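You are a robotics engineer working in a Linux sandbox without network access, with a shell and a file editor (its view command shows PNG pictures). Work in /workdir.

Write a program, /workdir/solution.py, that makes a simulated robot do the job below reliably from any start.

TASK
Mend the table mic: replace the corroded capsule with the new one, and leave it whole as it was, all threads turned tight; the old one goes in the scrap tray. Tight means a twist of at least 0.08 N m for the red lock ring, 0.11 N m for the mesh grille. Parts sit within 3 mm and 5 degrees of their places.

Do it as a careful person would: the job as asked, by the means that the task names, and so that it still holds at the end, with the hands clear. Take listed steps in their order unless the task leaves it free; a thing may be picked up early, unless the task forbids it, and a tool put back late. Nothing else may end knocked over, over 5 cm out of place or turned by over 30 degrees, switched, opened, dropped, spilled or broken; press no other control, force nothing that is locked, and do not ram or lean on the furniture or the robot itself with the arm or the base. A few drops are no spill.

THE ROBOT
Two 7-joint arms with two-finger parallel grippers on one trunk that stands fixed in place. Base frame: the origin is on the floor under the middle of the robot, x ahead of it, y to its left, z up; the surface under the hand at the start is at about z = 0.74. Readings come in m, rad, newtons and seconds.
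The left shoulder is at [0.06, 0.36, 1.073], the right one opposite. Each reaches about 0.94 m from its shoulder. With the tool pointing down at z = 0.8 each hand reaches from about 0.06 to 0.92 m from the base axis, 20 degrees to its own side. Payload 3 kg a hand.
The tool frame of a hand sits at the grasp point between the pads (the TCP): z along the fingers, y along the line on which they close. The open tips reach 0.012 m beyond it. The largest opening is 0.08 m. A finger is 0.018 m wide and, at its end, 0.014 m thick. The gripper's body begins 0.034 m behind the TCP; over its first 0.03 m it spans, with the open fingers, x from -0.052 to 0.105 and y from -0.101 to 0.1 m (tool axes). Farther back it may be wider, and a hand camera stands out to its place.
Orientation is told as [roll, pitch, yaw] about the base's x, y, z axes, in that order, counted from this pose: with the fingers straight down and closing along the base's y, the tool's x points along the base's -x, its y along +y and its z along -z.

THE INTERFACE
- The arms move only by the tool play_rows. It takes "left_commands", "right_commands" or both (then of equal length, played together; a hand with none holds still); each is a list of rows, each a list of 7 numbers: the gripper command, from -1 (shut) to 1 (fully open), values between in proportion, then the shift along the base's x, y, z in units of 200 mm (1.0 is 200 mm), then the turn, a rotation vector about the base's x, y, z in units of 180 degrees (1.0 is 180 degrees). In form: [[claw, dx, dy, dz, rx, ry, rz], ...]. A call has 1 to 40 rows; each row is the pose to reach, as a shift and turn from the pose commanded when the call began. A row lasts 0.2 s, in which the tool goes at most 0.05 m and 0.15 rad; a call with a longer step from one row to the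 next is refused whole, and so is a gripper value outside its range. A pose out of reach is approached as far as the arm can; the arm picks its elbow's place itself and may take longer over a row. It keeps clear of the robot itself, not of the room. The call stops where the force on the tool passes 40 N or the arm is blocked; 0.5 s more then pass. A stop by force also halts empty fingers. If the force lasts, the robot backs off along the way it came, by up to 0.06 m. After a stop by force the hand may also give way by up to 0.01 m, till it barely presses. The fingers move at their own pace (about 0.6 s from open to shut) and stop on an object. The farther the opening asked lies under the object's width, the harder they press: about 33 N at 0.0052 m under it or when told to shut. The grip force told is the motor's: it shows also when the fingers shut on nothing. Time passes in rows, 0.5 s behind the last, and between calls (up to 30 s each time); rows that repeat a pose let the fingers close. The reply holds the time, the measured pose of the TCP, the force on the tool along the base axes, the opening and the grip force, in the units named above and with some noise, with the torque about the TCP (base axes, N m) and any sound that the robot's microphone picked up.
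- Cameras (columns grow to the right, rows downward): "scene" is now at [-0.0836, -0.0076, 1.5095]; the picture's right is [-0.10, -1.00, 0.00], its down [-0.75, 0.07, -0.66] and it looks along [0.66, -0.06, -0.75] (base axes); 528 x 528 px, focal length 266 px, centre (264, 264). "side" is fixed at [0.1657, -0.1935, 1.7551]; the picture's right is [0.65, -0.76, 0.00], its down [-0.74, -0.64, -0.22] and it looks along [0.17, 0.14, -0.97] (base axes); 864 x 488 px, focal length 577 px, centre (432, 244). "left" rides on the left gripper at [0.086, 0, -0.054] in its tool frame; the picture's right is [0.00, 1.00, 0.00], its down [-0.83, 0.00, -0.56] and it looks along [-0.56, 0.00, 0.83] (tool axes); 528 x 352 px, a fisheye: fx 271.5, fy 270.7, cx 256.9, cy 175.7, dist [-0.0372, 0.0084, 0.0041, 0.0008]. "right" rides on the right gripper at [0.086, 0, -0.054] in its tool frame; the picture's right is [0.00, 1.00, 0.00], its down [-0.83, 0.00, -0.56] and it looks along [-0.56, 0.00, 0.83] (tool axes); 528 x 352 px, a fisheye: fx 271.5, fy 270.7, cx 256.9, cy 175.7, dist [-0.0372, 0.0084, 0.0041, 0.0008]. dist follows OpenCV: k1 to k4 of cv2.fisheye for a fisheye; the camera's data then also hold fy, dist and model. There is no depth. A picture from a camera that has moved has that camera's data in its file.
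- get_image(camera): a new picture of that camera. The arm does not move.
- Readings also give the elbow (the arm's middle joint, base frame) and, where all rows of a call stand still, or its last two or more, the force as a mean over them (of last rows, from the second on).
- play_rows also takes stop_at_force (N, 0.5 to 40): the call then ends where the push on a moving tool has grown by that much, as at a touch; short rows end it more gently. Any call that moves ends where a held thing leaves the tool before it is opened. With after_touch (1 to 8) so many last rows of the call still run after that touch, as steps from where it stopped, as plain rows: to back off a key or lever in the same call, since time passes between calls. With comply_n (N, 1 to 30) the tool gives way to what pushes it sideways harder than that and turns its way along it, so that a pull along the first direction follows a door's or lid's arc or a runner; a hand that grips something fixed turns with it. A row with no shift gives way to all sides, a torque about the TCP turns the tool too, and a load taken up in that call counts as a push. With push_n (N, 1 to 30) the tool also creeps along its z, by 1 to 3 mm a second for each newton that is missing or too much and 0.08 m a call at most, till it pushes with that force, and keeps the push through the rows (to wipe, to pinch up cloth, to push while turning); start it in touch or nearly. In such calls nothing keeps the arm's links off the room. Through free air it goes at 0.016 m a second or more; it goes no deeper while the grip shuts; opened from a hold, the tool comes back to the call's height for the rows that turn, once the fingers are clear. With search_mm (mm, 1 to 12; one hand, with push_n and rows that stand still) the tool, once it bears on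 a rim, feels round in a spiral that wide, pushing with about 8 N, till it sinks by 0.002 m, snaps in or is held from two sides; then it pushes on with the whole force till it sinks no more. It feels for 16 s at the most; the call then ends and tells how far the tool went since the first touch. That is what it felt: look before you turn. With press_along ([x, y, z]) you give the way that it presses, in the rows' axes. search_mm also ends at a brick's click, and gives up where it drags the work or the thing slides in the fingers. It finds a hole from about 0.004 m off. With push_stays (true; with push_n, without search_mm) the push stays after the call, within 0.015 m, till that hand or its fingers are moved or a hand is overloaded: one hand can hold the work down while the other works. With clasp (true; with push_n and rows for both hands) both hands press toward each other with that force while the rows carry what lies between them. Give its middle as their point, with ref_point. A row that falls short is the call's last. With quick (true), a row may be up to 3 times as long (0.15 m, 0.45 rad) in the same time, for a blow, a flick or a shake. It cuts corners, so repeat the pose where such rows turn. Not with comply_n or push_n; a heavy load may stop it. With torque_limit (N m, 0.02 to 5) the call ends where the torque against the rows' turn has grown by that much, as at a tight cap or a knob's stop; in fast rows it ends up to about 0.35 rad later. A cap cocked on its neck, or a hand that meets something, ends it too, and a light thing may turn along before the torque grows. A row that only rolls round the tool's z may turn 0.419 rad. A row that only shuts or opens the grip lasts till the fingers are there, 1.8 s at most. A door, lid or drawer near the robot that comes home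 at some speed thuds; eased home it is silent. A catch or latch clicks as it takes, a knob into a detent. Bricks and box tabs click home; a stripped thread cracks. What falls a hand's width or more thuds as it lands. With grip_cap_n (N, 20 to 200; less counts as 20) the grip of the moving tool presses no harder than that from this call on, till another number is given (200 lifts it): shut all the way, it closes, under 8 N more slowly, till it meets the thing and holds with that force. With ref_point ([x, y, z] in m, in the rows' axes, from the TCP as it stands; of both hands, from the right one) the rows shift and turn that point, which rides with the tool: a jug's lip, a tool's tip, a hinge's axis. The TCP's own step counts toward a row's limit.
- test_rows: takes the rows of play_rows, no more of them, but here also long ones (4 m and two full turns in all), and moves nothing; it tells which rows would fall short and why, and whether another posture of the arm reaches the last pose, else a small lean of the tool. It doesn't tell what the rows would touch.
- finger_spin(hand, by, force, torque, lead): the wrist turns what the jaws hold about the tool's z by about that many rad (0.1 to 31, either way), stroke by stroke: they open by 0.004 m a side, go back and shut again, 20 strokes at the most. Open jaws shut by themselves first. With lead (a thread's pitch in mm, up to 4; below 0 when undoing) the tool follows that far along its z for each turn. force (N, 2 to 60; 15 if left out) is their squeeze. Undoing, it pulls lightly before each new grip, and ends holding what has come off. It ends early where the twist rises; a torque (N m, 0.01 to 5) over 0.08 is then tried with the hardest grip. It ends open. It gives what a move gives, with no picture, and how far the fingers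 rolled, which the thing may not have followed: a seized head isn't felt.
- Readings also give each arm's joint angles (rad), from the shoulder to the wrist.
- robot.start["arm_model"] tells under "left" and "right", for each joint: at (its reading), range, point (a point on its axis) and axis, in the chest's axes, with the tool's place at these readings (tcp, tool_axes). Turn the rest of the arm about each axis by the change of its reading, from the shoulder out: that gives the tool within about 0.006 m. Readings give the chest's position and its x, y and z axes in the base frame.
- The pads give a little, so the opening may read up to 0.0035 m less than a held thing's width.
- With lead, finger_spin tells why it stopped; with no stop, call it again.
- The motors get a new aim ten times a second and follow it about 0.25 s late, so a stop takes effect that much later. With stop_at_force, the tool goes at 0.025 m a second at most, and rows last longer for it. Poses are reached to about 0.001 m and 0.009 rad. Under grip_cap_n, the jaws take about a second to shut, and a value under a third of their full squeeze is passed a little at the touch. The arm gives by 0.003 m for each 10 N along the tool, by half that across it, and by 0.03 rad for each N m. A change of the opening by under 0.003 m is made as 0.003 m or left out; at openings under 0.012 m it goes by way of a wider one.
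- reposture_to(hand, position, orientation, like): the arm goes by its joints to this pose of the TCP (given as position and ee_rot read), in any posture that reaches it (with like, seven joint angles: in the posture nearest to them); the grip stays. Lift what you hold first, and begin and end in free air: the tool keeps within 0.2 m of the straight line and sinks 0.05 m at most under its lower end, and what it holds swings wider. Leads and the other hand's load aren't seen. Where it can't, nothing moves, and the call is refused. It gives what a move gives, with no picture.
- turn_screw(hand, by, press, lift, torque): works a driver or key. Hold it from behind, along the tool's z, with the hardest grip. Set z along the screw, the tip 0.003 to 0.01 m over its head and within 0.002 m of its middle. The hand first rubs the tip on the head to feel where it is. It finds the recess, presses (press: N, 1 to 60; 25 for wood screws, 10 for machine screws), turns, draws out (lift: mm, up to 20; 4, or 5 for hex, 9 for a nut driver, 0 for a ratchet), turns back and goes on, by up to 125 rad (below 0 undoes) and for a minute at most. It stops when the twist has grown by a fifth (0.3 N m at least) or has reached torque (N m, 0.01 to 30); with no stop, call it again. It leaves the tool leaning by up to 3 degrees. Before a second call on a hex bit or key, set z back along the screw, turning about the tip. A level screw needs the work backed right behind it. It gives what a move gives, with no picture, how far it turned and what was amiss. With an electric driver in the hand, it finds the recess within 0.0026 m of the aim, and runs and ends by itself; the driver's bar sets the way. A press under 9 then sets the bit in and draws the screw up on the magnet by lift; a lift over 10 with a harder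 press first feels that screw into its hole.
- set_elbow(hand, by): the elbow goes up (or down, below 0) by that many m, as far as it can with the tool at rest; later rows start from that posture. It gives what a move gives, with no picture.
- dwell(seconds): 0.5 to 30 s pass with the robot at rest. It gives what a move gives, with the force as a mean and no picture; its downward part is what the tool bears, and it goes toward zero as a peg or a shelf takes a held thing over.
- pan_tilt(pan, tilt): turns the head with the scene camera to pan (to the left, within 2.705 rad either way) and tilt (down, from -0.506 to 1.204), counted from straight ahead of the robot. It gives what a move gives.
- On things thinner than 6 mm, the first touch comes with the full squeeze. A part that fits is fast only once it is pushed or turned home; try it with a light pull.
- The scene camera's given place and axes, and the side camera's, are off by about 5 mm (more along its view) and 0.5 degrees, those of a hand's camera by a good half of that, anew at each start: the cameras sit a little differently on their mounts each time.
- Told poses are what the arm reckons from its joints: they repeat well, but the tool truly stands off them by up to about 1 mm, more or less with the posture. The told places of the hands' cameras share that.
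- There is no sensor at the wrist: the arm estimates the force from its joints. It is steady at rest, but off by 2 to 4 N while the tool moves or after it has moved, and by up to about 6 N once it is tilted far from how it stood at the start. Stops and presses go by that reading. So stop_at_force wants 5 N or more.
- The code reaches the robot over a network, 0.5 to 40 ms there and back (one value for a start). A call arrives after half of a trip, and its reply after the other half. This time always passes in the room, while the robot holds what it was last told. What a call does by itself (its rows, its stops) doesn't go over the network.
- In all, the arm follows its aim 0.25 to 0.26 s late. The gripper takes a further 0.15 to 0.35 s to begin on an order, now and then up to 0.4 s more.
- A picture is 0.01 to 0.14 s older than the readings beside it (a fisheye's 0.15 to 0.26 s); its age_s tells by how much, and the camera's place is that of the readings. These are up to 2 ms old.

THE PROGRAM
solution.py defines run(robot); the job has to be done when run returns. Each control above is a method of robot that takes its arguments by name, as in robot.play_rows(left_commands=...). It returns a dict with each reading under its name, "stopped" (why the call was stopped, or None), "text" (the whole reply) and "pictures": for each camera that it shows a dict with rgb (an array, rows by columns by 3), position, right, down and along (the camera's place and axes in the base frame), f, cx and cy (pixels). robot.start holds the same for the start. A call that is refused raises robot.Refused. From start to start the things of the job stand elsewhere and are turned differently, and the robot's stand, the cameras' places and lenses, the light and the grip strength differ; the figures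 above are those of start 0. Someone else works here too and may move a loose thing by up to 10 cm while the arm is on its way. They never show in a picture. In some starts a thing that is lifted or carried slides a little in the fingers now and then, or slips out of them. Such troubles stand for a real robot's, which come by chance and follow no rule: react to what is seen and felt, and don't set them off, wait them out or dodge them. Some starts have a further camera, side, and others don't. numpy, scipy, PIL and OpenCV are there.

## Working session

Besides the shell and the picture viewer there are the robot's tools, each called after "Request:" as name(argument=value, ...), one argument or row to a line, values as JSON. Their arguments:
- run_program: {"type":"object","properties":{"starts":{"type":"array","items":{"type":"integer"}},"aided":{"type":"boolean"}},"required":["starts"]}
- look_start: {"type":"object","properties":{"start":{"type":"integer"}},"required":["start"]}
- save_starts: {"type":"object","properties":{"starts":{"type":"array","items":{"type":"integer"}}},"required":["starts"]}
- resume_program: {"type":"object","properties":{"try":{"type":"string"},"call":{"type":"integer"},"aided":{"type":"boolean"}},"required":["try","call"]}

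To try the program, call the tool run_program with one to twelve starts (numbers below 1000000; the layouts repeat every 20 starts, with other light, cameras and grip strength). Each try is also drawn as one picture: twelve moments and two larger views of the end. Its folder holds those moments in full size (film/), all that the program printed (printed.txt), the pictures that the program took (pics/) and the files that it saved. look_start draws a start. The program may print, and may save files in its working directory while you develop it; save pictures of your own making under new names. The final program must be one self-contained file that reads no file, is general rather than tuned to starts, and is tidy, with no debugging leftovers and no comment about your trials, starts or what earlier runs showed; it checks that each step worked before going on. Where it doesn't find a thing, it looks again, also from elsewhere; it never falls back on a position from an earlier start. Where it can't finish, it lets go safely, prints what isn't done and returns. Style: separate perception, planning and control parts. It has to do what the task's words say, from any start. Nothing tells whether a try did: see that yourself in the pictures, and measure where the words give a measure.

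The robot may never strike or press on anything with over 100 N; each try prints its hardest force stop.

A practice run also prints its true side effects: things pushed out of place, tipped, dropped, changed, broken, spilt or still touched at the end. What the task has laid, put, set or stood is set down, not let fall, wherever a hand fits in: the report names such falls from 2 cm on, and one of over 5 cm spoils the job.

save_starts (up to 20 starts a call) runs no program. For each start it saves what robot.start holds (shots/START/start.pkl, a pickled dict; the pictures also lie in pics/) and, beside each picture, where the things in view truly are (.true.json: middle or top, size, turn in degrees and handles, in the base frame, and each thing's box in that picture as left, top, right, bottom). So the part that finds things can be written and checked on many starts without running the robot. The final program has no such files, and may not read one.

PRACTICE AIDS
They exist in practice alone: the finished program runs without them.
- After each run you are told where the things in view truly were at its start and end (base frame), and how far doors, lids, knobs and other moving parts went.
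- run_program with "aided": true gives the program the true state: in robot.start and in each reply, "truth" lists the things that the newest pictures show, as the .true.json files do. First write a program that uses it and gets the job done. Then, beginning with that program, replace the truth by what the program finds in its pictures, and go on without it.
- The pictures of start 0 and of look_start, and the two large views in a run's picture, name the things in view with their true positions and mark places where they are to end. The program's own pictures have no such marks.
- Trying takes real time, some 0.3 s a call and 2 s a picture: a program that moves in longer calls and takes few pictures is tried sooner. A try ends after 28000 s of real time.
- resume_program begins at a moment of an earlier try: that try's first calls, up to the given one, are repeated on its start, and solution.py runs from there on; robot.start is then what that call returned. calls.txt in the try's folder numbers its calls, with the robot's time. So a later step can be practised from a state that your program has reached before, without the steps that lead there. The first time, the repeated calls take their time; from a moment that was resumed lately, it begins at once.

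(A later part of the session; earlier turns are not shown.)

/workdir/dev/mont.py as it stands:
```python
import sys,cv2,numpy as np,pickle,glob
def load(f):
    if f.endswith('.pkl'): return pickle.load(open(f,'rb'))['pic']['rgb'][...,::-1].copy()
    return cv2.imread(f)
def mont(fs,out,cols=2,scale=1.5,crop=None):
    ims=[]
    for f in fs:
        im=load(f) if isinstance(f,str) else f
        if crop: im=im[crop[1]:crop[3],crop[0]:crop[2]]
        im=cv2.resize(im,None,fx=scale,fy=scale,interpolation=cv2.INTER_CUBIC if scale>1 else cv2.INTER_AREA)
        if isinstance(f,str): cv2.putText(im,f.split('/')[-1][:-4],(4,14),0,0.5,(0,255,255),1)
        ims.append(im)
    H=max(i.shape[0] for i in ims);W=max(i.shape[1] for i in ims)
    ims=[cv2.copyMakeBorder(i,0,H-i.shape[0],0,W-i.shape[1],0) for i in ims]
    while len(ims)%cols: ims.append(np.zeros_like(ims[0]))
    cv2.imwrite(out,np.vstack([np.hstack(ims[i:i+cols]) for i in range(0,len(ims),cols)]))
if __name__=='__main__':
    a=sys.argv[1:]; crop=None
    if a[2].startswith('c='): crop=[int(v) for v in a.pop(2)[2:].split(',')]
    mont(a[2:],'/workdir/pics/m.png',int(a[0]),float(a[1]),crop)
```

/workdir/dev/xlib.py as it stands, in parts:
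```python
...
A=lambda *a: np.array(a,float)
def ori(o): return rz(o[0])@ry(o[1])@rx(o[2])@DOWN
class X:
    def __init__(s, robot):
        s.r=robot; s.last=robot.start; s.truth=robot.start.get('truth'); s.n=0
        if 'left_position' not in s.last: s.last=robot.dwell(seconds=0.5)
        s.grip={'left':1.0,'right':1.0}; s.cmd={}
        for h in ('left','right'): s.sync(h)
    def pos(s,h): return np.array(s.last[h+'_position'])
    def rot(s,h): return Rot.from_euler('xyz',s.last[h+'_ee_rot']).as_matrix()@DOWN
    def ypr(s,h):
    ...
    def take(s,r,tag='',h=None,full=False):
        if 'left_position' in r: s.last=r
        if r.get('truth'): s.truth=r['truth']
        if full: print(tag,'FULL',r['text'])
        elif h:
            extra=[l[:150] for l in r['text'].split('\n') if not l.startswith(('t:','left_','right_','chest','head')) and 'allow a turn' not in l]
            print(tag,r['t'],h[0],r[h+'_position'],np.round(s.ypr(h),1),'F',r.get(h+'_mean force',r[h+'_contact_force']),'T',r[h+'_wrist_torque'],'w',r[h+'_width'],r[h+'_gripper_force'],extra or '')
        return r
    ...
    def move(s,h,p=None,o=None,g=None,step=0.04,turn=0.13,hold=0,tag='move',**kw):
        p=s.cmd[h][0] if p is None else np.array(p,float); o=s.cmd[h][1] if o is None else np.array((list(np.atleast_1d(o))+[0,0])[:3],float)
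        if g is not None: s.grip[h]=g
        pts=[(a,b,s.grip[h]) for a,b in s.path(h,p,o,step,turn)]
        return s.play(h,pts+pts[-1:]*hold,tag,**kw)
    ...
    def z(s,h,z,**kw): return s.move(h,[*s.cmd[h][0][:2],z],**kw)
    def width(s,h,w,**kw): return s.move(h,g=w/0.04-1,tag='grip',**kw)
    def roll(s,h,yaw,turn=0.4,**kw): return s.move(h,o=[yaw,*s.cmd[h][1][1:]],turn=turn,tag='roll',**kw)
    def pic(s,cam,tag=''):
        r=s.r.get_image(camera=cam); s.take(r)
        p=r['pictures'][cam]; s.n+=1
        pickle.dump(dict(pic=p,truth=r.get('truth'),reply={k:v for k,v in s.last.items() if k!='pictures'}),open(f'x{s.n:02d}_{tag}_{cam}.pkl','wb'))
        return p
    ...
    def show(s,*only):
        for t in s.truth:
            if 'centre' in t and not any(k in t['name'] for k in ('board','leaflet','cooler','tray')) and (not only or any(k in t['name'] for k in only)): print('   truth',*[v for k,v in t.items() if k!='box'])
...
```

Request:
run_program(
  starts=[2],
  aided=true,
)

```text
start 2: the program ran to its end; ended at 91 s after 61 calls; force stops 0; side effects: none; picture: runs/005_start2/film.png
truly, at the start (base frame, m): new capsule middle [0.414, -0.297, 0.76], turned 146.0 degrees; mesh grille middle [0.32, -0.145, 0.868], turned -90.0 degrees; scrap tray top [0.475, 0.185, 0.753], turned -90.0 degrees; blue project board middle [0.38, -0.025, 0.75], turned -90.0 degrees; scrap tray middle [0.475, 0.185, 0.76], turned -90.0 degrees; table mic middle [0.32, -0.145, 0.8], turned -90.0 degrees; microphone leaflet middle [0.675, -0.025, 0.873], turned -90.0 degrees
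truly, at the end (base frame, m): yellow foam liner middle [0.32, -0.145, 0.874], turned -90.0 degrees; new capsule middle [0.415, -0.295, 0.76], turned 95.0 degrees; red lock ring middle [0.32, -0.145, 0.852], turned -90.0 degrees; mesh grille middle [0.459, -0.085, 0.783], turned 22.0 degrees; scrap tray top [0.475, 0.185, 0.753], turned -90.0 degrees; table mic middle [0.32, -0.145, 0.8], turned -90.0 degrees; blue project board middle [0.38, -0.025, 0.75], turned -90.0 degrees; scrap tray middle [0.475, 0.185, 0.76], turned -90.0 degrees; microphone leaflet middle [0.675, -0.025, 0.873], turned -90.0 degrees
0 0 [0.749, 0.852]
move 76.3 r [0.3198, -0.1449, 0.9] [1.699e+02 0.000e+00 1.000e-01] F [-0.6, 0.6, -3.8] T [-0.08, 0.06, -0.09] w 0.043 35.9 
move 77.2 r [0.3196, -0.1452, 0.9695] [169.9   0.    0.2] F [-0.2, 0.9, -3.8] T [-0.04, 0.09, -0.05] w 0.043 35.9 
   truth yellow foam liner [0.32, -0.145, 0.874] [0.033, 0.033, 0.03] -90.0 0 [0.858, 0.889]
   truth new capsule [0.415, -0.295, 0.76] [0.023, 0.023, 0.036] 95.0 98 [0.744, 0.775]
   truth red lock ring [0.32, -0.145, 0.852] [0.032, 0.032, 0.014] -90.0 0 [0.845, 0.858]
   truth mesh grille [0.319, -0.145, 0.958] [0.044, 0.044, 0.068] -168.0 0 [0.924, 0.992]
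   truth table mic [0.32, -0.145, 0.8] [0.11, 0.11, 0.103] -90.0 0 [0.749, 0.852]
move 82.3 r [0.4599, -0.085, 0.9695] [ 0.3 -0.1  0. ] F [-2.0, 1.4, -0.8] T [-0.21, -0.2, -0.02] w 0.043 35.8 
move 83.6 r [0.4591, -0.0848, 0.8102] [ 0.3 -0.3  0. ] F [-1.8, 2.6, -0.4] T [-0.25, -0.15, -0.04] w 0.043 35.9 
move 86.2 r [0.4595, -0.0844, 0.795] [0.  0.1 0. ] F [-1.6, 2.0, -0.4] T [-0.25, -0.15, 0.14] w 0.043 36.0 ["stopped in row 10 (right hand): the force on the tool changed by as much as was asked; the commanded pose now lies on the row's line, as far along as "]
grip 87.3 r [0.4595, -0.0844, 0.795] [0.  0.1 0.1] F [-1.5, 2.07, -0.08] T [-0.26, -0.13, 0.14] w 0.08 0.0 
move 88.7 r [0.46, -0.0845, 0.9503] [-0.1  0.   0.1] F [-1.5, 1.0, -1.8] T [-0.03, -0.11, -0.07] w 0.08 0.0 
move 90.0 r [0.3204, -0.1455, 0.9492] [ 0.  -0.1  0.2] F [0.8, 1.2, -0.8] T [0.07, 0.14, -0.01] w 0.08 0.1 
   truth yellow foam liner [0.32, -0.145, 0.874] [0.033, 0.033, 0.03] -90.0 0 [0.858, 0.889]
   truth new capsule [0.415, -0.295, 0.76] [0.023, 0.023, 0.036] 95.0 98 [0.744, 0.775]
   truth red lock ring [0.32, -0.145, 0.852] [0.032, 0.032, 0.014] -90.0 0 [0.845, 0.858]
   truth mesh grille [0.459, -0.085, 0.783] [0.044, 0.044, 0.068] 22.0 0 [0.749, 0.817]
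   truth table mic [0.32, -0.145, 0.8] [0.11, 0.11, 0.103] -90.0 0 [0.749, 0.852]
move 91.1 r [0.3201, -0.145, 0.8998] [0.  0.1 0. ] F [-0.8, 0.7, -0.6] T [-0.02, 0.04, -0.01] w 0.08 0.1 
   truth yellow foam liner [0.32, -0.145, 0.874] [0.033, 0.033, 0.03] -90.0 0 [0.858, 0.889]
   truth new capsule [0.415, -0.295, 0.76] [0.023, 0.023, 0.036] 95.0 98 [0.744, 0.775]
   truth red lock ring [0.32, -0.145, 0.852] [0.032, 0.032, 0.014] -90.0 0 [0.845, 0.858]
   truth mesh grille [0.459, -0.085, 0.783] [0.044, 0.044, 0.068] 22.0 0 [0.749, 0.817]
   truth table mic [0.32, -0.145, 0.8] [0.11, 0.11, 0.103] -90.0 0 [0.749, 0.852]
```

```bash
cd /workdir/runs/005_start2; cat printed.txt | cut -c1-260 | grep -v '^grip'; python3 /workdir/dev/mont.py 2 1.6 x1*.pkl
```

```text
   truth new capsule [0.414, -0.297, 0.76] [0.023, 0.023, 0.036] 146.0 98 [0.746, 0.773]
   truth mesh grille [0.32, -0.145, 0.868] [0.044, 0.044, 0.068] -90.0 0 [0.834, 0.902]
   truth table mic [0.32, -0.145, 0.8] [0.11, 0.11, 0.103] -90.0 0 [0.749, 0.852]
move 1.8 l [0.4001, 0.2503, 1.0496] [ 0.   0.  -0.3] F [0.5, -0.6, 0.7] T [-0.04, 0.11, -0.03] w 0.08 0.0 
move 4.4 r [0.3193, -0.145, 0.96] [-0.1  0.   0. ] F [0.3, 0.0, -1.6] T [-0.04, 0.12, -0.04] w 0.08 0.1 
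move 7.7 l [0.3207, 0.0343, 0.9524] [-90.2 -35.   -0.1] F [1.6, -1.6, -0.6] T [0.02, 0.1, -0.16] w 0.08 0.0 
move 9.0 r [0.3194, -0.1441, 0.8829] [0. 0. 0.] F [-0.08, 2.14, -0.93] T [-0.17, 0.04, 0.18] w 0.08 0.0 
roll 11.8 r [0.3194, -0.145, 0.8827] [1.9 0.1 0.2] F [-4.05, 2.12, 0.27] T [-0.12, -0.02, 0.02] w 0.0435 35.3 
roll 12.9 r [0.3194, -0.1451, 0.8827] [3.7 0.  0.2] F [-0.15, 1.27, -1.4] T [-0.11, 0.1, 0.0] w 0.0435 35.4 
roll 14.0 r [0.3194, -0.1451, 0.8828] [5.6 0.  0.2] F [-0.41, 2.17, -1.78] T [-0.22, 0.11, -0.04] w 0.0435 36.1 
roll 15.2 r [0.3194, -0.1452, 0.8828] [8.7 0.  0.2] F [0.11, 1.42, -1.02] T [-0.24, 0.18, -0.01] w 0.0435 35.1 
roll 16.2 r [0.3194, -0.1453, 0.8828] [11.7  0.   0.2] F [-0.08, 0.94, -0.75] T [-0.21, 0.01, -0.02] w 0.0435 35.4 
roll 17.4 r [0.3194, -0.1454, 0.8828] [20.   0.   0.2] F [-0.76, 0.76, -1.84] T [-0.17, -0.01, -0.07] w 0.0435 35.2 
   truth mesh grille [0.32, -0.145, 0.868] [0.044, 0.044, 0.068] -70.0 0 [0.834, 0.902]
   truth table mic [0.32, -0.145, 0.8] [0.11, 0.11, 0.103] -90.0 0 [0.749, 0.852]
roll 19.7 r [0.3206, -0.145, 0.8834] [1.701e+02 2.000e-01 1.000e-01] F [3.49, 0.98, -1.24] T [-0.27, 0.14, 0.11] w 0.0435 35.3 
[0.642, -0.234, 0.056, 2.922, 0.019, 0.452, -2.29]
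   truth mesh grille [0.32, -0.145, 0.869] [0.044, 0.044, 0.068] 80.0 0 [0.835, 0.903]
   truth table mic [0.32, -0.145, 0.801] [0.11, 0.11, 0.103] -90.0 0 [0.749, 0.852]
roll 23.8 r [0.3198, -0.1452, 0.883] [-0.4 -0.1  0.2] F [-1.0, 1.7, -2.1] T [-0.21, -0.09, 0.12] w 0.0555 0.0 
roll 28.1 r [0.3201, -0.1447, 0.8835] [ 1.704e+02 -1.000e-01  0.000e+00] F [-1.0, 0.69, 2.54] T [-0.21, 0.09, -0.1] w 0.043 35.9 
[0.686, -0.234, 0.007, 2.92, 0.005, 0.456, -2.286]
   truth mesh grille [0.32, -0.145, 0.869] [0.044, 0.044, 0.068] -109.0 0 [0.835, 0.903]
   truth table mic [0.32, -0.145, 0.8] [0.11, 0.11, 0.103] -90.0 0 [0.749, 0.852]
roll 31.1 r [0.3198, -0.1451, 0.8827] [-0.4 -0.2  0. ] F [-0.9, -0.2, 0.8] T [0.01, 0.14, 0.03] w 0.056 0.0 
roll 35.4 r [0.3204, -0.1449, 0.8832] [ 1.699e+02 -2.000e-01 -1.000e-01] F [-0.39, 0.82, -0.88] T [0.01, 0.11, -0.02] w 0.0428 35.9 
[0.681, -0.232, 0.012, 2.922, 0.014, 0.452, -2.286]
   truth mesh grille [0.32, -0.145, 0.87] [0.044, 0.044, 0.068] 61.0 0 [0.836, 0.904]
   truth table mic [0.32, -0.145, 0.8] [0.11, 0.11, 0.103] -90.0 0 [0.749, 0.852]
roll 38.8 r [0.3196, -0.145, 0.883] [-0.4  0.   0.1] F [-0.1, 1.7, -1.4] T [-0.25, 0.02, -0.07] w 0.0558 0.0 
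roll 42.9 r [0.3203, -0.1448, 0.8836] [ 1.702e+02  0.000e+00 -1.000e-01] F [2.44, 1.3, -0.26] T [-0.27, -0.08, -0.03] w 0.0435 36.5 
[0.674, -0.234, 0.019, 2.922, 0.012, 0.452, -2.288]
   truth mesh grille [0.32, -0.145, 0.87] [0.044, 0.044, 0.068] -129.0 0 [0.836, 0.904]
   truth table mic [0.32, -0.145, 0.801] [0.11, 0.11, 0.103] -90.0 0 [0.749, 0.852]
roll 46.1 r [0.3198, -0.145, 0.8833] [-0.5 -0.2  0.1] F [-1.1, 1.6, -0.4] T [-0.2, -0.07, -0.04] w 0.0555 0.1 
roll 50.6 r [0.3203, -0.1448, 0.8832] [ 1.698e+02 -1.000e-01 -1.000e-01] F [-0.01, 0.68, -1.83] T [-0.09, 0.07, 0.01] w 0.043 35.7 
[0.67, -0.232, 0.023, 2.922, 0.019, 0.454, -2.288]
   truth mesh grille [0.32, -0.145, 0.87] [0.044, 0.044, 0.068] 41.0 0 [0.836, 0.904]
   truth table mic [0.32, -0.145, 0.8] [0.11, 0.11, 0.103] -90.0 0 [0.749, 0.852]
roll 54.0 r [0.3203, -0.1453, 0.8828] [-0.3  0.2  0.1] F [-1.0, 0.9, -1.3] T [-0.07, 0.02, 0.01] w 0.056 0.1 
roll 58.3 r [0.3203, -0.1449, 0.8836] [1.703e+02 1.000e-01 0.000e+00] F [2.54, 0.67, 1.48] T [-0.4, 0.05, 0.05] w 0.0428 35.9 
[0.665, -0.234, 0.031, 2.922, 0.014, 0.452, -2.29]
   truth mesh grille [0.32, -0.145, 0.871] [0.044, 0.044, 0.068] -149.0 0 [0.837, 0.905]
   truth table mic [0.32, -0.145, 0.801] [0.11, 0.11, 0.103] -90.0 0 [0.749, 0.852]
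roll 62.0 r [0.32, -0.1448, 0.8828] [-0.1 -0.1  0.1] F [0.0, 1.2, -1.1] T [-0.15, 0.14, 0.04] w 0.0558 0.1 
roll 66.4 r [0.3197, -0.145, 0.883] [170.1   0.    0. ] F [-0.85, 1.22, -0.81] T [-0.12, -0.04, 0.01] w 0.0435 36.2 
[0.695, -0.232, -0.003, 2.923, 0.0, 0.452, -2.278]
   truth mesh grille [0.32, -0.145, 0.871] [0.044, 0.044, 0.068] 22.0 0 [0.837, 0.905]
   truth table mic [0.32, -0.145, 0.8] [0.11, 0.11, 0.103] -90.0 0 [0.749, 0.852]
roll 69.6 r [0.3191, -0.1451, 0.883] [-0.5 -0.2  0.1] F [-1.2, 1.1, 0.1] T [-0.09, 0.02, 0.18] w 0.0555 0.0 
roll 73.9 r [0.3194, -0.1446, 0.883] [1.699e+02 0.000e+00 1.000e-01] F [0.43, 1.89, -1.28] T [-0.15, 0.11, 0.01] w 0.043 36.2 
[0.684, -0.232, 0.01, 2.922, 0.002, 0.454, -2.274]
   truth mesh grille [0.319, -0.145, 0.871] [0.044, 0.044, 0.068] -168.0 0 [0.837, 0.905]
   truth table mic [0.32, -0.145, 0.8] [0.11, 0.11, 0.103] -90.0 0 [0.749, 0.852]
move 76.3 r [0.3198, -0.1449, 0.9] [1.699e+02 0.000e+00 1.000e-01] F [-0.6, 0.6, -3.8] T [-0.08, 0.06, -0.09] w 0.043 35.9 
move 77.2 r [0.3196, -0.1452, 0.9695] [169.9   0.    0.2] F [-0.2, 0.9, -3.8] T [-0.04, 0.09, -0.05] w 0.043 35.9 
   truth yellow foam liner [0.32, -0.145, 0.874] [0.033, 0.033, 0.03] -90.0 0 [0.858, 0.889]
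   truth new capsule [0.415, -0.295, 0.76] [0.023, 0.023, 0.036] 95.0 98 [0.744, 0.775]
   truth red lock ring [0.32, -0.145, 0.852] [0.032, 0.032, 0.014] -90.0 0 [0.845, 0.858]
   truth mesh grille [0.319, -0.145, 0.958] [0.044, 0.044, 0.068] -168.0 0 [0.924, 0.992]
   truth table mic [0.32, -0.145, 0.8] [0.11, 0.11, 0.103] -90.0 0 [0.749, 0.852]
move 82.3 r [0.4599, -0.085, 0.9695] [ 0.3 -0.1  0. ] F [-2.0, 1.4, -0.8] T [-0.21, -0.2, -0.02] w 0.043 35.8 
move 83.6 r [0.4591, -0.0848, 0.8102] [ 0.3 -0.3  0. ] F [-1.8, 2.6, -0.4] T [-0.25, -0.15, -0.04] w 0.043 35.9 
move 86.2 r [0.4595, -0.0844, 0.795] [0.  0.1 0. ] F [-1.6, 2.0, -0.4] T [-0.25, -0.15, 0.14] w 0.043 36.0 ["stopped in row 10 (right hand): the force on the tool changed by as much as was asked; the commanded pose now lies on the row's line, as far along as "
move 88.7 r [0.46, -0.0845, 0.9503] [-0.1  0.   0.1] F [-1.5, 1.0, -1.8] T [-0.03, -0.11, -0.07] w 0.08 0.0 
move 90.0 r [0.3204, -0.1455, 0.9492] [ 0.  -0.1  0.2] F [0.8, 1.2, -0.8] T [0.07, 0.14, -0.01] w 0.08 0.1 
   truth yellow foam liner [0.32, -0.145, 0.874] [0.033, 0.033, 0.03] -90.0 0 [0.858, 0.889]
   truth new capsule [0.415, -0.295, 0.76] [0.023, 0.023, 0.036] 95.0 98 [0.744, 0.775]
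   truth red lock ring [0.32, -0.145, 0.852] [0.032, 0.032, 0.014] -90.0 0 [0.845, 0.858]
   truth mesh grille [0.459, -0.085, 0.783] [0.044, 0.044, 0.068] 22.0 0 [0.749, 0.817]
   truth table mic [0.32, -0.145, 0.8] [0.11, 0.11, 0.103] -90.0 0 [0.749, 0.852]
move 91.1 r [0.3201, -0.145, 0.8998] [0.  0.1 0. ] F [-0.8, 0.7, -0.6] T [-0.02, 0.04, -0.01] w 0.08 0.1 
   truth yellow foam liner [0.32, -0.145, 0.874] [0.033, 0.033, 0.03] -90.0 0 [0.858, 0.889]
   truth new capsule [0.415, -0.295, 0.76] [0.023, 0.023, 0.036] 95.0 98 [0.744, 0.775]
   truth red lock ring [0.32, -0.145, 0.852] [0.032, 0.032, 0.014] -90.0 0 [0.845, 0.858]
   truth mesh grille [0.459, -0.085, 0.783] [0.044, 0.044, 0.068] 22.0 0 [0.749, 0.817]
   truth table mic [0.32, -0.145, 0.8] [0.11, 0.11, 0.103] -90.0 0 [0.749, 0.852]
```

View /workdir/pics/m.png

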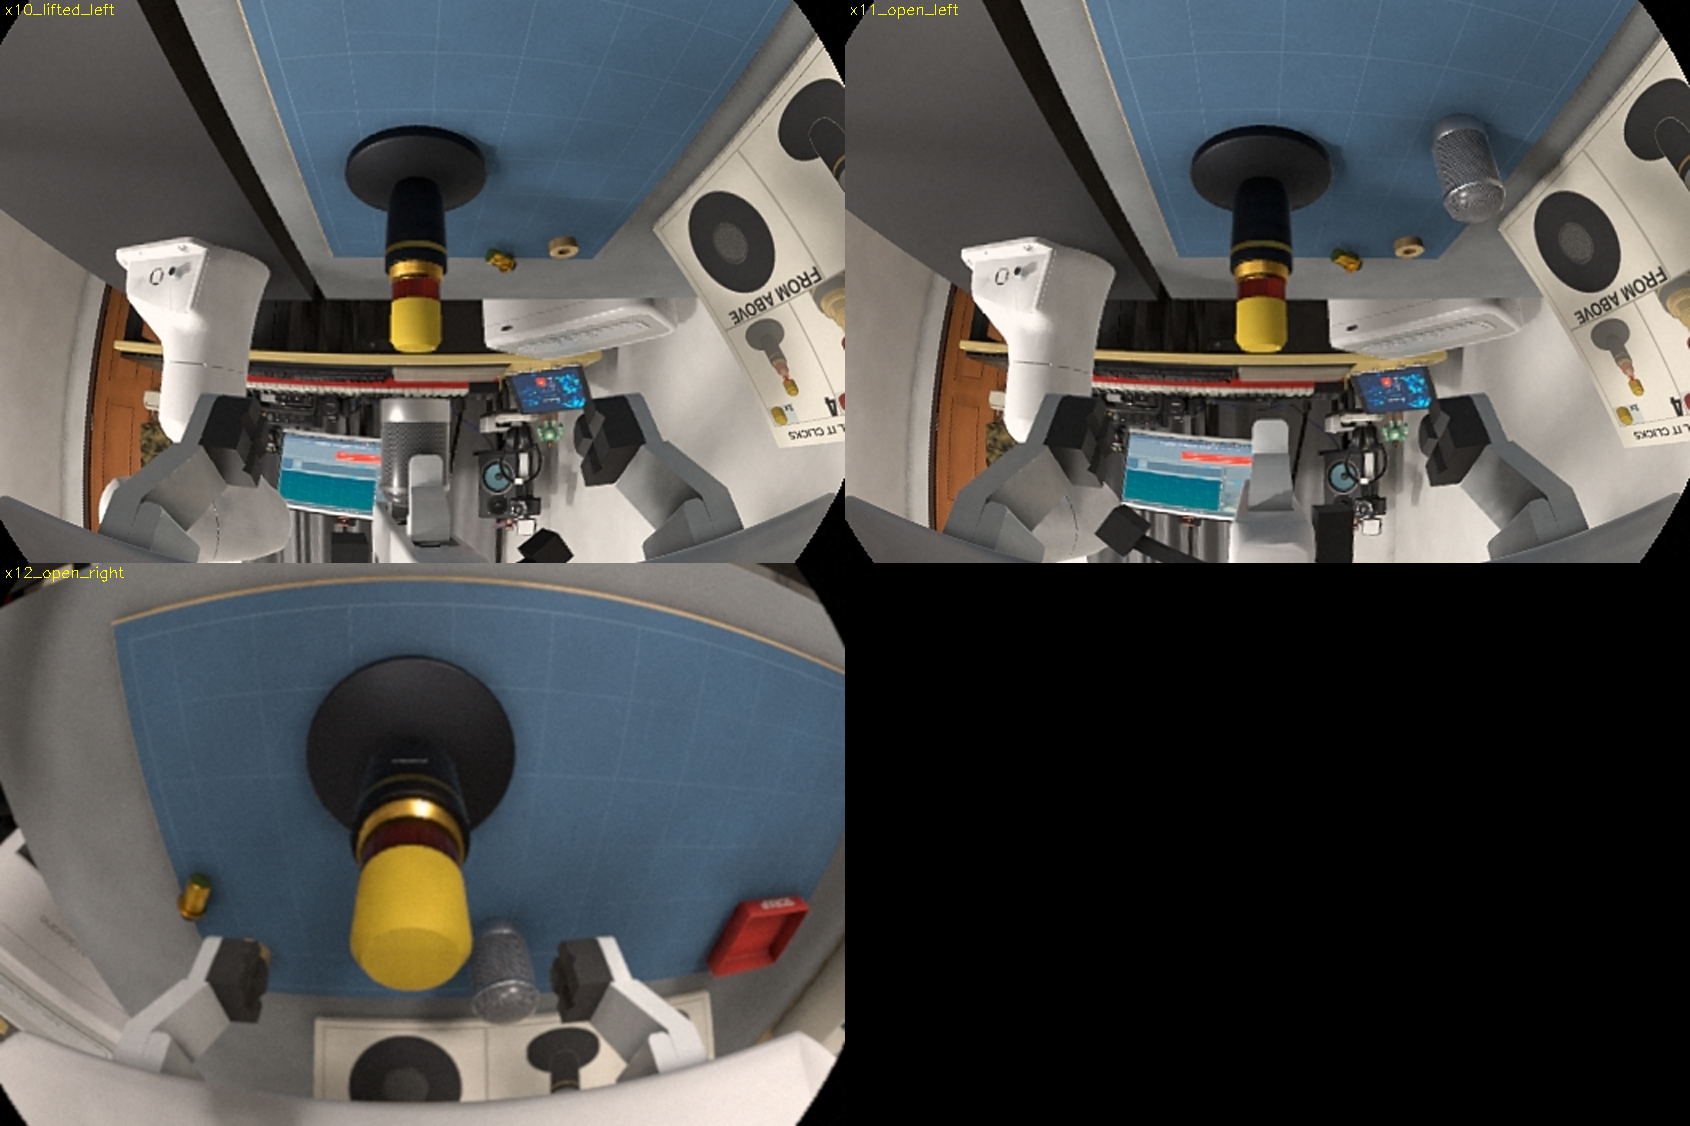

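```bash
cd /workdir/dev; python3 - <<'EOF'
s=open('xlib.py').read()
s=s.replace("class X:","np.set_printoptions(suppress=True,precision=4,linewidth=200)\ndef print(*a):\n    open('log.txt','a').write(' '.join(str(v) for v in a)+'\\n')\nclass X:")
s=s.replace("l[:150] for l","l[:110] for l")
open('xlib.py','w').write(s)
EOF
cat > e4.py <<'EOF'
def run(robot):
    x=X(robot); R='right'
    m=A(0.32,-0.145,0)
    x.move(R,A(m[0],m[1],0.878),0,hold=1)
    x.width(R,0.031,hold=2); x.pic(R,'foam'); x.width(R,0.027,hold=2); x.pic(R,'foam')
    x.z(R,0.885,step=0.001,hold=2); x.z(R,0.895,step=0.002,hold=2); x.z(R,0.93,step=0.01,hold=2); x.pic('left','foamup'); x.show('foam','table')
    x.move(R,A(m[0]+0.07,m[1]+0.13,0.93),0); x.z(R,0.78); x.z(R,0.76,step=0.002,stop_at_force=5); x.width(R,0.06); x.z(R,0.93)
    x.move(R,A(m[0],m[1],0.93),0); x.pic('left','ring'); x.show()
    x.z(R,0.89); x.pic(R,'ring')
    x.z(R,0.859,step=0.01,hold=1)
    for k in range(8):
        x.width(R,0,hold=1)
        x.roll(R,170,hold=2)
        x.pic('left','s'); x.show('ring','table','corr')
        if k<7:
            x.width(R,0.044); x.roll(R,0)
    x.z(R,0.88,step=0.002,stop_at_force=6)
    x.z(R,0.92); x.pic('left','lifted');x.show(); x.pic(R,'held')
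    x.move(R,A(m[0]-0.02,m[1]+0.13,0.92),0); x.z(R,0.775); x.z(R,0.755,step=0.002,stop_at_force=5); x.width(R,0.06); x.z(R,0.93)
    x.move(R,A(m[0],m[1],0.93),0); x.pic('left','cap'); x.show()
    x.z(R,0.88); x.pic(R,'cap')
EOF
cat xlib.py e4.py > ../solution.py
```

```text
(no output)
```

Request:
resume_program(
  try="005_start2",
  call=60,
  aided=true,
)

```text
start 2: the program ran to its end; ended at 181 s after 70 calls; force stops 4, the hardest at 60 N; side effects: none; picture: runs/006_start2/film.png
truly, at the start (base frame, m): new capsule middle [0.414, -0.297, 0.76], turned 146.0 degrees; mesh grille middle [0.32, -0.145, 0.868], turned -90.0 degrees; scrap tray top [0.475, 0.185, 0.753], turned -90.0 degrees; blue project board middle [0.38, -0.025, 0.75], turned -90.0 degrees; scrap tray middle [0.475, 0.185, 0.76], turned -90.0 degrees; table mic middle [0.32, -0.145, 0.8], turned -90.0 degrees; microphone leaflet middle [0.675, -0.025, 0.873], turned -90.0 degrees
truly, at the end (base frame, m): yellow foam liner middle [0.38, -0.042, 0.764], turned -88.0 degrees; new capsule middle [0.415, -0.295, 0.76], turned 95.0 degrees; red lock ring middle [0.299, -0.029, 0.756], turned 36.0 degrees; mesh grille middle [0.459, -0.085, 0.783], turned 22.0 degrees; corroded capsule middle [0.32, -0.146, 0.86], turned -89.0 degrees; scrap tray top [0.475, 0.185, 0.753], turned -90.0 degrees; table mic middle [0.32, -0.146, 0.8], turned -89.0 degrees; blue project board middle [0.38, -0.025, 0.75], turned -90.0 degrees; scrap tray middle [0.475, 0.185, 0.76], turned -90.0 degrees; microphone leaflet middle [0.675, -0.025, 0.873], turned -90.0 degrees
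```

```bash
cd /workdir/runs/006_start2; cat log.txt | cut -c1-200 | grep -v '^roll.*w 0.04' | grep -v '^grip.*w 0.04'; ls *.pkl; python3 /workdir/dev/mont.py 3 2 c=140,40,400,340 x0[1-5]*.pkl x1[4-7]*.pkl
```

```text
move 92.0 r [0.3196, -0.1451, 0.8781] [0.  0.1 0.1] F [-0.9, 0.1, -1.9] T [-0.22, 0.0, 0.01] w 0.08 0.1 
grip 93.5 r [0.3198, -0.1449, 0.8782] [-0.1 -0.4  0. ] F [-1.23, 0.72, -1.06] T [-0.28, -0.07, 0.03] w 0.0328 10.7 
grip 95.0 r [0.3198, -0.1449, 0.8782] [-0.1 -0.4  0. ] F [-1.64, 1.03, -0.87] T [-0.3, -0.05, 0.03] w 0.0323 34.5 
move 97.6 r [0.32, -0.1451, 0.885] [-0.1 -0.4  0. ] F [-1.58, 0.82, -1.89] T [-0.25, 0.01, -0.11] w 0.0323 34.9 
move 99.7 r [0.3197, -0.1453, 0.895] [-0.1 -0.4  0. ] F [-0.75, 1.61, -2.15] T [-0.32, 0.09, -0.15] w 0.0323 34.3 
move 101.4 r [0.32, -0.1455, 0.9305] [-0.1 -0.4  0. ] F [-0.52, 1.24, -0.79] T [-0.2, 0.03, -0.07] w 0.0323 34.2 
   truth yellow foam liner [0.32, -0.146, 0.926] [0.033, 0.033, 0.03] -89.0 0 [0.911, 0.942]
   truth table mic [0.32, -0.145, 0.8] [0.11, 0.11, 0.103] -90.0 0 [0.749, 0.852]
move 102.8 r [0.3788, -0.0418, 0.9277] [ 1.3 -0.5  2.2] F [-0.9, -0.3, 2.7] T [0.25, 0.03, 0.11] w 0.0323 34.5 ['stops so far: 1, the hardest at 60 N', 'stopped in row 4 (left hand): the force on the 
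move 103.7 r [0.3793, -0.0418, 0.9137] [ 1.3 -1.   2.9] F [-0.5, 0.7, -1.3] T [-0.12, 0.03, -0.07] w 0.0323 34.7 ['stops so far: 2, the hardest at 60 N', 'stopped in row 2 (left hand): the force on th
move 105.7 r [0.3802, -0.0416, 0.904] [ 1.4 -1.   3.5] F [-1.1, 0.7, -1.3] T [-0.19, 0.02, 0.04] w 0.0323 34.1 ['stops so far: 2, the hardest at 60 N', 'stopped in row 8 (right hand): the force on the
grip 107.2 r [0.3801, -0.0425, 0.9037] [ 1.5 -1.   3.2] F [-1.71, 1.14, -0.27] T [-0.11, -0.01, 0.08] w 0.0602 0.1 ['heard: thud', 'stops so far: 2, the hardest at 60 N']
move 107.9 r [0.3797, -0.0414, 0.9297] [ 1.5 -1.   3. ] F [-0.5, 1.0, -2.4] T [-0.09, 0.05, -0.04] w 0.0602 0.0 ['stops so far: 2, the hardest at 60 N']
move 109.0 r [0.3194, -0.1457, 0.9295] [ 0.1 -0.2  0.1] F [-0.5, 2.7, -1.3] T [-0.24, 0.17, 0.1] w 0.0602 0.0 ['stops so far: 2, the hardest at 60 N']
   truth yellow foam liner [0.38, -0.042, 0.764] [0.033, 0.033, 0.03] -88.0 0 [0.749, 0.779]
   truth new capsule [0.415, -0.295, 0.76] [0.023, 0.023, 0.036] 95.0 98 [0.744, 0.775]
   truth red lock ring [0.32, -0.145, 0.852] [0.032, 0.032, 0.014] -90.0 0 [0.845, 0.858]
   truth mesh grille [0.459, -0.085, 0.783] [0.044, 0.044, 0.068] 22.0 0 [0.749, 0.817]
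   truth corroded capsule [0.32, -0.145, 0.86] [0.023, 0.023, 0.036] -90.0 0 [0.843, 0.878]
   truth table mic [0.32, -0.145, 0.8] [0.11, 0.11, 0.103] -90.0 0 [0.749, 0.852]
move 110.0 r [0.3189, -0.1455, 0.8894] [ 0.1  0.1 -0.2] F [-2.1, 0.7, 1.3] T [-0.03, -0.04, 0.0] w 0.0602 0.1 ['stops so far: 2, the hardest at 60 N']
move 111.5 r [0.3193, -0.1455, 0.8581] [ 0.1  0.2 -0.3] F [-1.5, 0.6, -1.0] T [-0.15, -0.09, 0.07] w 0.0602 0.0 ['stops so far: 2, the hardest at 60 N']
grip 112.8 r [0.3196, -0.1448, 0.8581] [ 0.1  0.1 -0.3] F [-1.89, 2.28, -1.09] T [-0.26, -0.17, 0.06] w 0.0318 35.7 ['stops so far: 2, the hardest at 60 N']
roll 115.3 r [0.3197, -0.1452, 0.8586] [170.2   0.3  -0.6] F [-0.21, 3.71, -0.6] T [-0.18, 0.1, 0.08] w 0.0318 35.8 ['stops so far: 2, the hardest at 60 N']
   truth red lock ring [0.319, -0.145, 0.852] [0.032, 0.032, 0.014] 81.0 0 [0.845, 0.859]
   truth corroded capsule [0.319, -0.145, 0.86] [0.023, 0.023, 0.036] -89.0 0 [0.843, 0.878]
   truth table mic [0.319, -0.145, 0.8] [0.11, 0.11, 0.103] -89.0 0 [0.749, 0.852]
grip 120.2 r [0.3194, -0.1454, 0.8584] [-0.1  0.  -0.6] F [-0.33, 2.64, -1.33] T [-0.27, 0.03, -0.08] w 0.0312 36.3 ['stops so far: 2, the hardest at 60 N']
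roll 122.7 r [0.3196, -0.1454, 0.8588] [170.3   0.2  -0.4] F [-2.25, 0.74, 1.58] T [-0.26, -0.08, -0.03] w 0.0312 36.1 ['stops so far: 2, the hardest at 60 N']
   truth red lock ring [0.319, -0.145, 0.853] [0.032, 0.032, 0.014] -111.0 0 [0.846, 0.859]
   truth corroded capsule [0.319, -0.145, 0.86] [0.023, 0.023, 0.036] -89.0 0 [0.843, 0.878]
   truth table mic [0.319, -0.145, 0.8] [0.11, 0.11, 0.103] -89.0 0 [0.749, 0.852]
grip 127.4 r [0.3193, -0.1454, 0.8581] [ 0.2  0.1 -0.4] F [-0.98, 1.86, -1.58] T [-0.01, 0.01, -0.03] w 0.0315 36.0 ['stops so far: 2, the hardest at 60 N']
roll 129.9 r [0.3198, -0.1455, 0.8586] [170.    0.1  -0.4] F [0.36, 0.71, -1.48] T [-0.04, 0.17, -0.03] w 0.0315 35.8 ['stops so far: 2, the hardest at 60 N']
   truth red lock ring [0.319, -0.145, 0.853] [0.032, 0.032, 0.014] 59.0 0 [0.846, 0.86]
   truth corroded capsule [0.319, -0.145, 0.86] [0.023, 0.023, 0.036] -89.0 0 [0.843, 0.878]
   truth table mic [0.319, -0.145, 0.8] [0.11, 0.11, 0.103] -89.0 0 [0.749, 0.852]
grip 134.8 r [0.3198, -0.1454, 0.8586] [-0.1  0.1 -0.4] F [-0.74, 0.74, -1.36] T [-0.03, -0.01, -0.03] w 0.0318 35.9 ['stops so far: 2, the hardest at 60 N']
roll 137.3 r [0.3197, -0.1455, 0.859] [170.3   0.1  -0.5] F [-2.69, 0.38, 1.4] T [-0.23, -0.15, -0.04] w 0.0318 36.3 ['stops so far: 2, the hardest at 60 N']
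   truth red lock ring [0.319, -0.145, 0.854] [0.032, 0.032, 0.014] -131.0 0 [0.847, 0.86]
   truth corroded capsule [0.319, -0.145, 0.86] [0.023, 0.023, 0.036] -89.0 0 [0.843, 0.878]
   truth table mic [0.319, -0.145, 0.8] [0.11, 0.11, 0.103] -89.0 0 [0.749, 0.852]
grip 141.6 r [0.3194, -0.1451, 0.8587] [ 0.1 -0.1 -0.4] F [-0.55, 1.66, -0.72] T [-0.18, 0.0, -0.02] w 0.031 36.2 ['stops so far: 2, the hardest at 60 N']
roll 144.1 r [0.3197, -0.1452, 0.8592] [170.4   0.1  -0.4] F [-1.37, 1.12, 1.02] T [-0.13, 0.03, 0.05] w 0.031 36.6 ['stops so far: 2, the hardest at 60 N']
   truth red lock ring [0.319, -0.145, 0.854] [0.032, 0.032, 0.014] 38.0 0 [0.847, 0.861]
   truth corroded capsule [0.319, -0.145, 0.86] [0.023, 0.023, 0.036] -89.0 0 [0.843, 0.878]
   truth table mic [0.319, -0.145, 0.8] [0.11, 0.11, 0.103] -89.0 0 [0.749, 0.852]
grip 148.7 r [0.3194, -0.1453, 0.8583] [ 0.1  0.  -0.5] F [0.21, 1.76, -1.61] T [-0.19, 0.14, -0.09] w 0.0315 35.7 ['stops so far: 2, the hardest at 60 N']
roll 151.2 r [0.3195, -0.1454, 0.8587] [169.9   0.1  -0.4] F [-1.91, 0.76, -1.86] T [-0.14, -0.21, 0.0] w 0.0315 36.3 ['stops so far: 2, the hardest at 60 N']
   truth red lock ring [0.319, -0.145, 0.855] [0.032, 0.032, 0.014] -152.0 0 [0.848, 0.861]
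   truth corroded capsule [0.319, -0.145, 0.86] [0.023, 0.023, 0.036] -89.0 0 [0.843, 0.878]
   truth table mic [0.319, -0.145, 0.8] [0.11, 0.11, 0.103] -89.0 0 [0.749, 0.852]
grip 155.8 r [0.3194, -0.1454, 0.8585] [-0.1  0.  -0.4] F [-0.61, 2.55, -0.86] T [-0.09, -0.07, -0.02] w 0.0318 35.8 ['stops so far: 2, the hardest at 60 N']
roll 158.3 r [0.3198, -0.1453, 0.8587] [169.8   0.   -0.5] F [-0.93, 1.39, -1.73] T [-0.15, -0.08, -0.01] w 0.0318 35.1 ['stops so far: 2, the hardest at 60 N']
   truth red lock ring [0.32, -0.145, 0.855] [0.032, 0.032, 0.014] 17.0 0 [0.848, 0.862]
   truth corroded capsule [0.319, -0.146, 0.86] [0.023, 0.023, 0.036] -89.0 0 [0.843, 0.878]
   truth table mic [0.319, -0.146, 0.8] [0.11, 0.11, 0.103] -89.0 0 [0.749, 0.852]
grip 163.1 r [0.3194, -0.1455, 0.8587] [ 0.1 -0.1 -0.5] F [-0.05, 1.91, -1.14] T [-0.2, 0.01, 0.01] w 0.031 35.9 ['stops so far: 2, the hardest at 60 N']
roll 165.6 r [0.3198, -0.1453, 0.8587] [169.8   0.2  -0.4] F [-0.29, 1.67, -1.13] T [-0.17, 0.16, 0.03] w 0.031 35.9 ['stops so far: 2, the hardest at 60 N']
   truth red lock ring [0.32, -0.145, 0.855] [0.032, 0.032, 0.014] -173.0 0 [0.848, 0.862]
   truth corroded capsule [0.319, -0.146, 0.86] [0.023, 0.023, 0.036] -89.0 0 [0.843, 0.878]
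   truth table mic [0.319, -0.146, 0.8] [0.11, 0.11, 0.103] -89.0 0 [0.749, 0.852]
move 168.3 r [0.3197, -0.1459, 0.8795] [169.8   0.2  -0.4] F [-1.0, 1.6, -3.3] T [-0.11, 0.07, -0.05] w 0.031 36.4 ['stops so far: 2, the hardest at 60 N']
move 169.2 r [0.3199, -0.146, 0.9192] [169.8   0.2  -0.3] F [-0.3, 1.6, -2.1] T [-0.18, 0.05, -0.02] w 0.031 36.3 ['stops so far: 2, the hardest at 60 N']
   truth yellow foam liner [0.38, -0.042, 0.764] [0.033, 0.033, 0.03] -88.0 0 [0.749, 0.779]
   truth new capsule [0.415, -0.295, 0.76] [0.023, 0.023, 0.036] 95.0 98 [0.744, 0.775]
   truth red lock ring [0.319, -0.146, 0.915] [0.032, 0.032, 0.014] -173.0 0 [0.908, 0.922]
   truth mesh grille [0.459, -0.085, 0.783] [0.044, 0.044, 0.068] 22.0 0 [0.749, 0.817]
   truth corroded capsule [0.319, -0.146, 0.86] [0.023, 0.023, 0.036] -89.0 0 [0.843, 0.878]
   truth table mic [0.319, -0.146, 0.8] [0.11, 0.11, 0.103] -89.0 0 [0.749, 0.852]
move 174.2 r [0.2945, -0.0337, 0.9162] [19.6 -2.1  1.4] F [-1.0, -2.4, -3.0] T [0.04, 0.04, 0.09] w 0.031 35.4 ['stops so far: 3, the hardest at 60 N', 'stopped in row 23 (right hand): the force on th
move 175.7 r [0.297, -0.0273, 0.7955] [19.8 -2.1  0.6] F [0.1, 3.0, -0.1] T [-0.27, 0.05, -0.02] w 0.031 35.8 ['stops so far: 4, the hardest at 60 N', 'stopped in row 4 (right hand): the force on the 
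move 176.7 r [0.2974, -0.0271, 0.7957] [20.  -2.1  0.8] F [0.0, 1.4, -0.3] T [-0.12, -0.03, 0.05] w 0.031 36.5 ['stops so far: 4, the hardest at 60 N', 'stopped in row 2 (right hand): the force on the
grip 177.8 r [0.2974, -0.027, 0.7958] [19.5 -2.1  0.8] F [-0.27, 0.62, -1.45] T [-0.09, -0.02, 0.0] w 0.06 0.1 ['stops so far: 4, the hardest at 60 N']
move 179.1 r [0.2943, -0.0296, 0.9284] [20.6 -2.3  0.3] F [-6.1, -3.8, -4.4] T [-0.15, -0.33, 0.43] w 0.06 0.0 ['stops so far: 4, the hardest at 60 N']
move 180.4 r [0.3194, -0.1457, 0.9302] [-0.5 -0.1  0.4] F [0.8, 2.8, -1.6] T [-0.36, 0.22, -0.03] w 0.06 0.2 ['stops so far: 4, the hardest at 60 N']
   truth yellow foam liner [0.38, -0.042, 0.764] [0.033, 0.033, 0.03] -88.0 0 [0.749, 0.779]
   truth new capsule [0.415, -0.295, 0.76] [0.023, 0.023, 0.036] 95.0 98 [0.744, 0.775]
   truth red lock ring [0.299, -0.029, 0.756] [0.032, 0.032, 0.014] 36.0 0 [0.749, 0.762]
   truth mesh grille [0.459, -0.085, 0.783] [0.044, 0.044, 0.068] 22.0 0 [0.749, 0.817]
   truth corroded capsule [0.32, -0.146, 0.86] [0.023, 0.023, 0.036] -89.0 0 [0.843, 0.878]
   truth table mic [0.32, -0.146, 0.8] [0.11, 0.11, 0.103] -89.0 0 [0.749, 0.852]
move 181.3 r [0.3198, -0.1458, 0.8797] [-0.4  0.   0.2] F [-1.1, 1.9, -0.9] T [-0.26, 0.03, 0.02] w 0.06 0.0 ['stops so far: 4, the hardest at 60 N']
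x01_foam_right.pkl
x02_foam_right.pkl
x03_foamup_left.pkl
x04_ring_left.pkl
x05_ring_right.pkl
x06_s_left.pkl
x07_s_left.pkl
x08_s_left.pkl
x09_s_left.pkl
x10_s_left.pkl
x11_s_left.pkl
x12_s_left.pkl
x13_s_left.pkl
x14_lifted_left.pkl
x15_held_right.pkl
x16_cap_left.pkl
x17_cap_right.pkl
```

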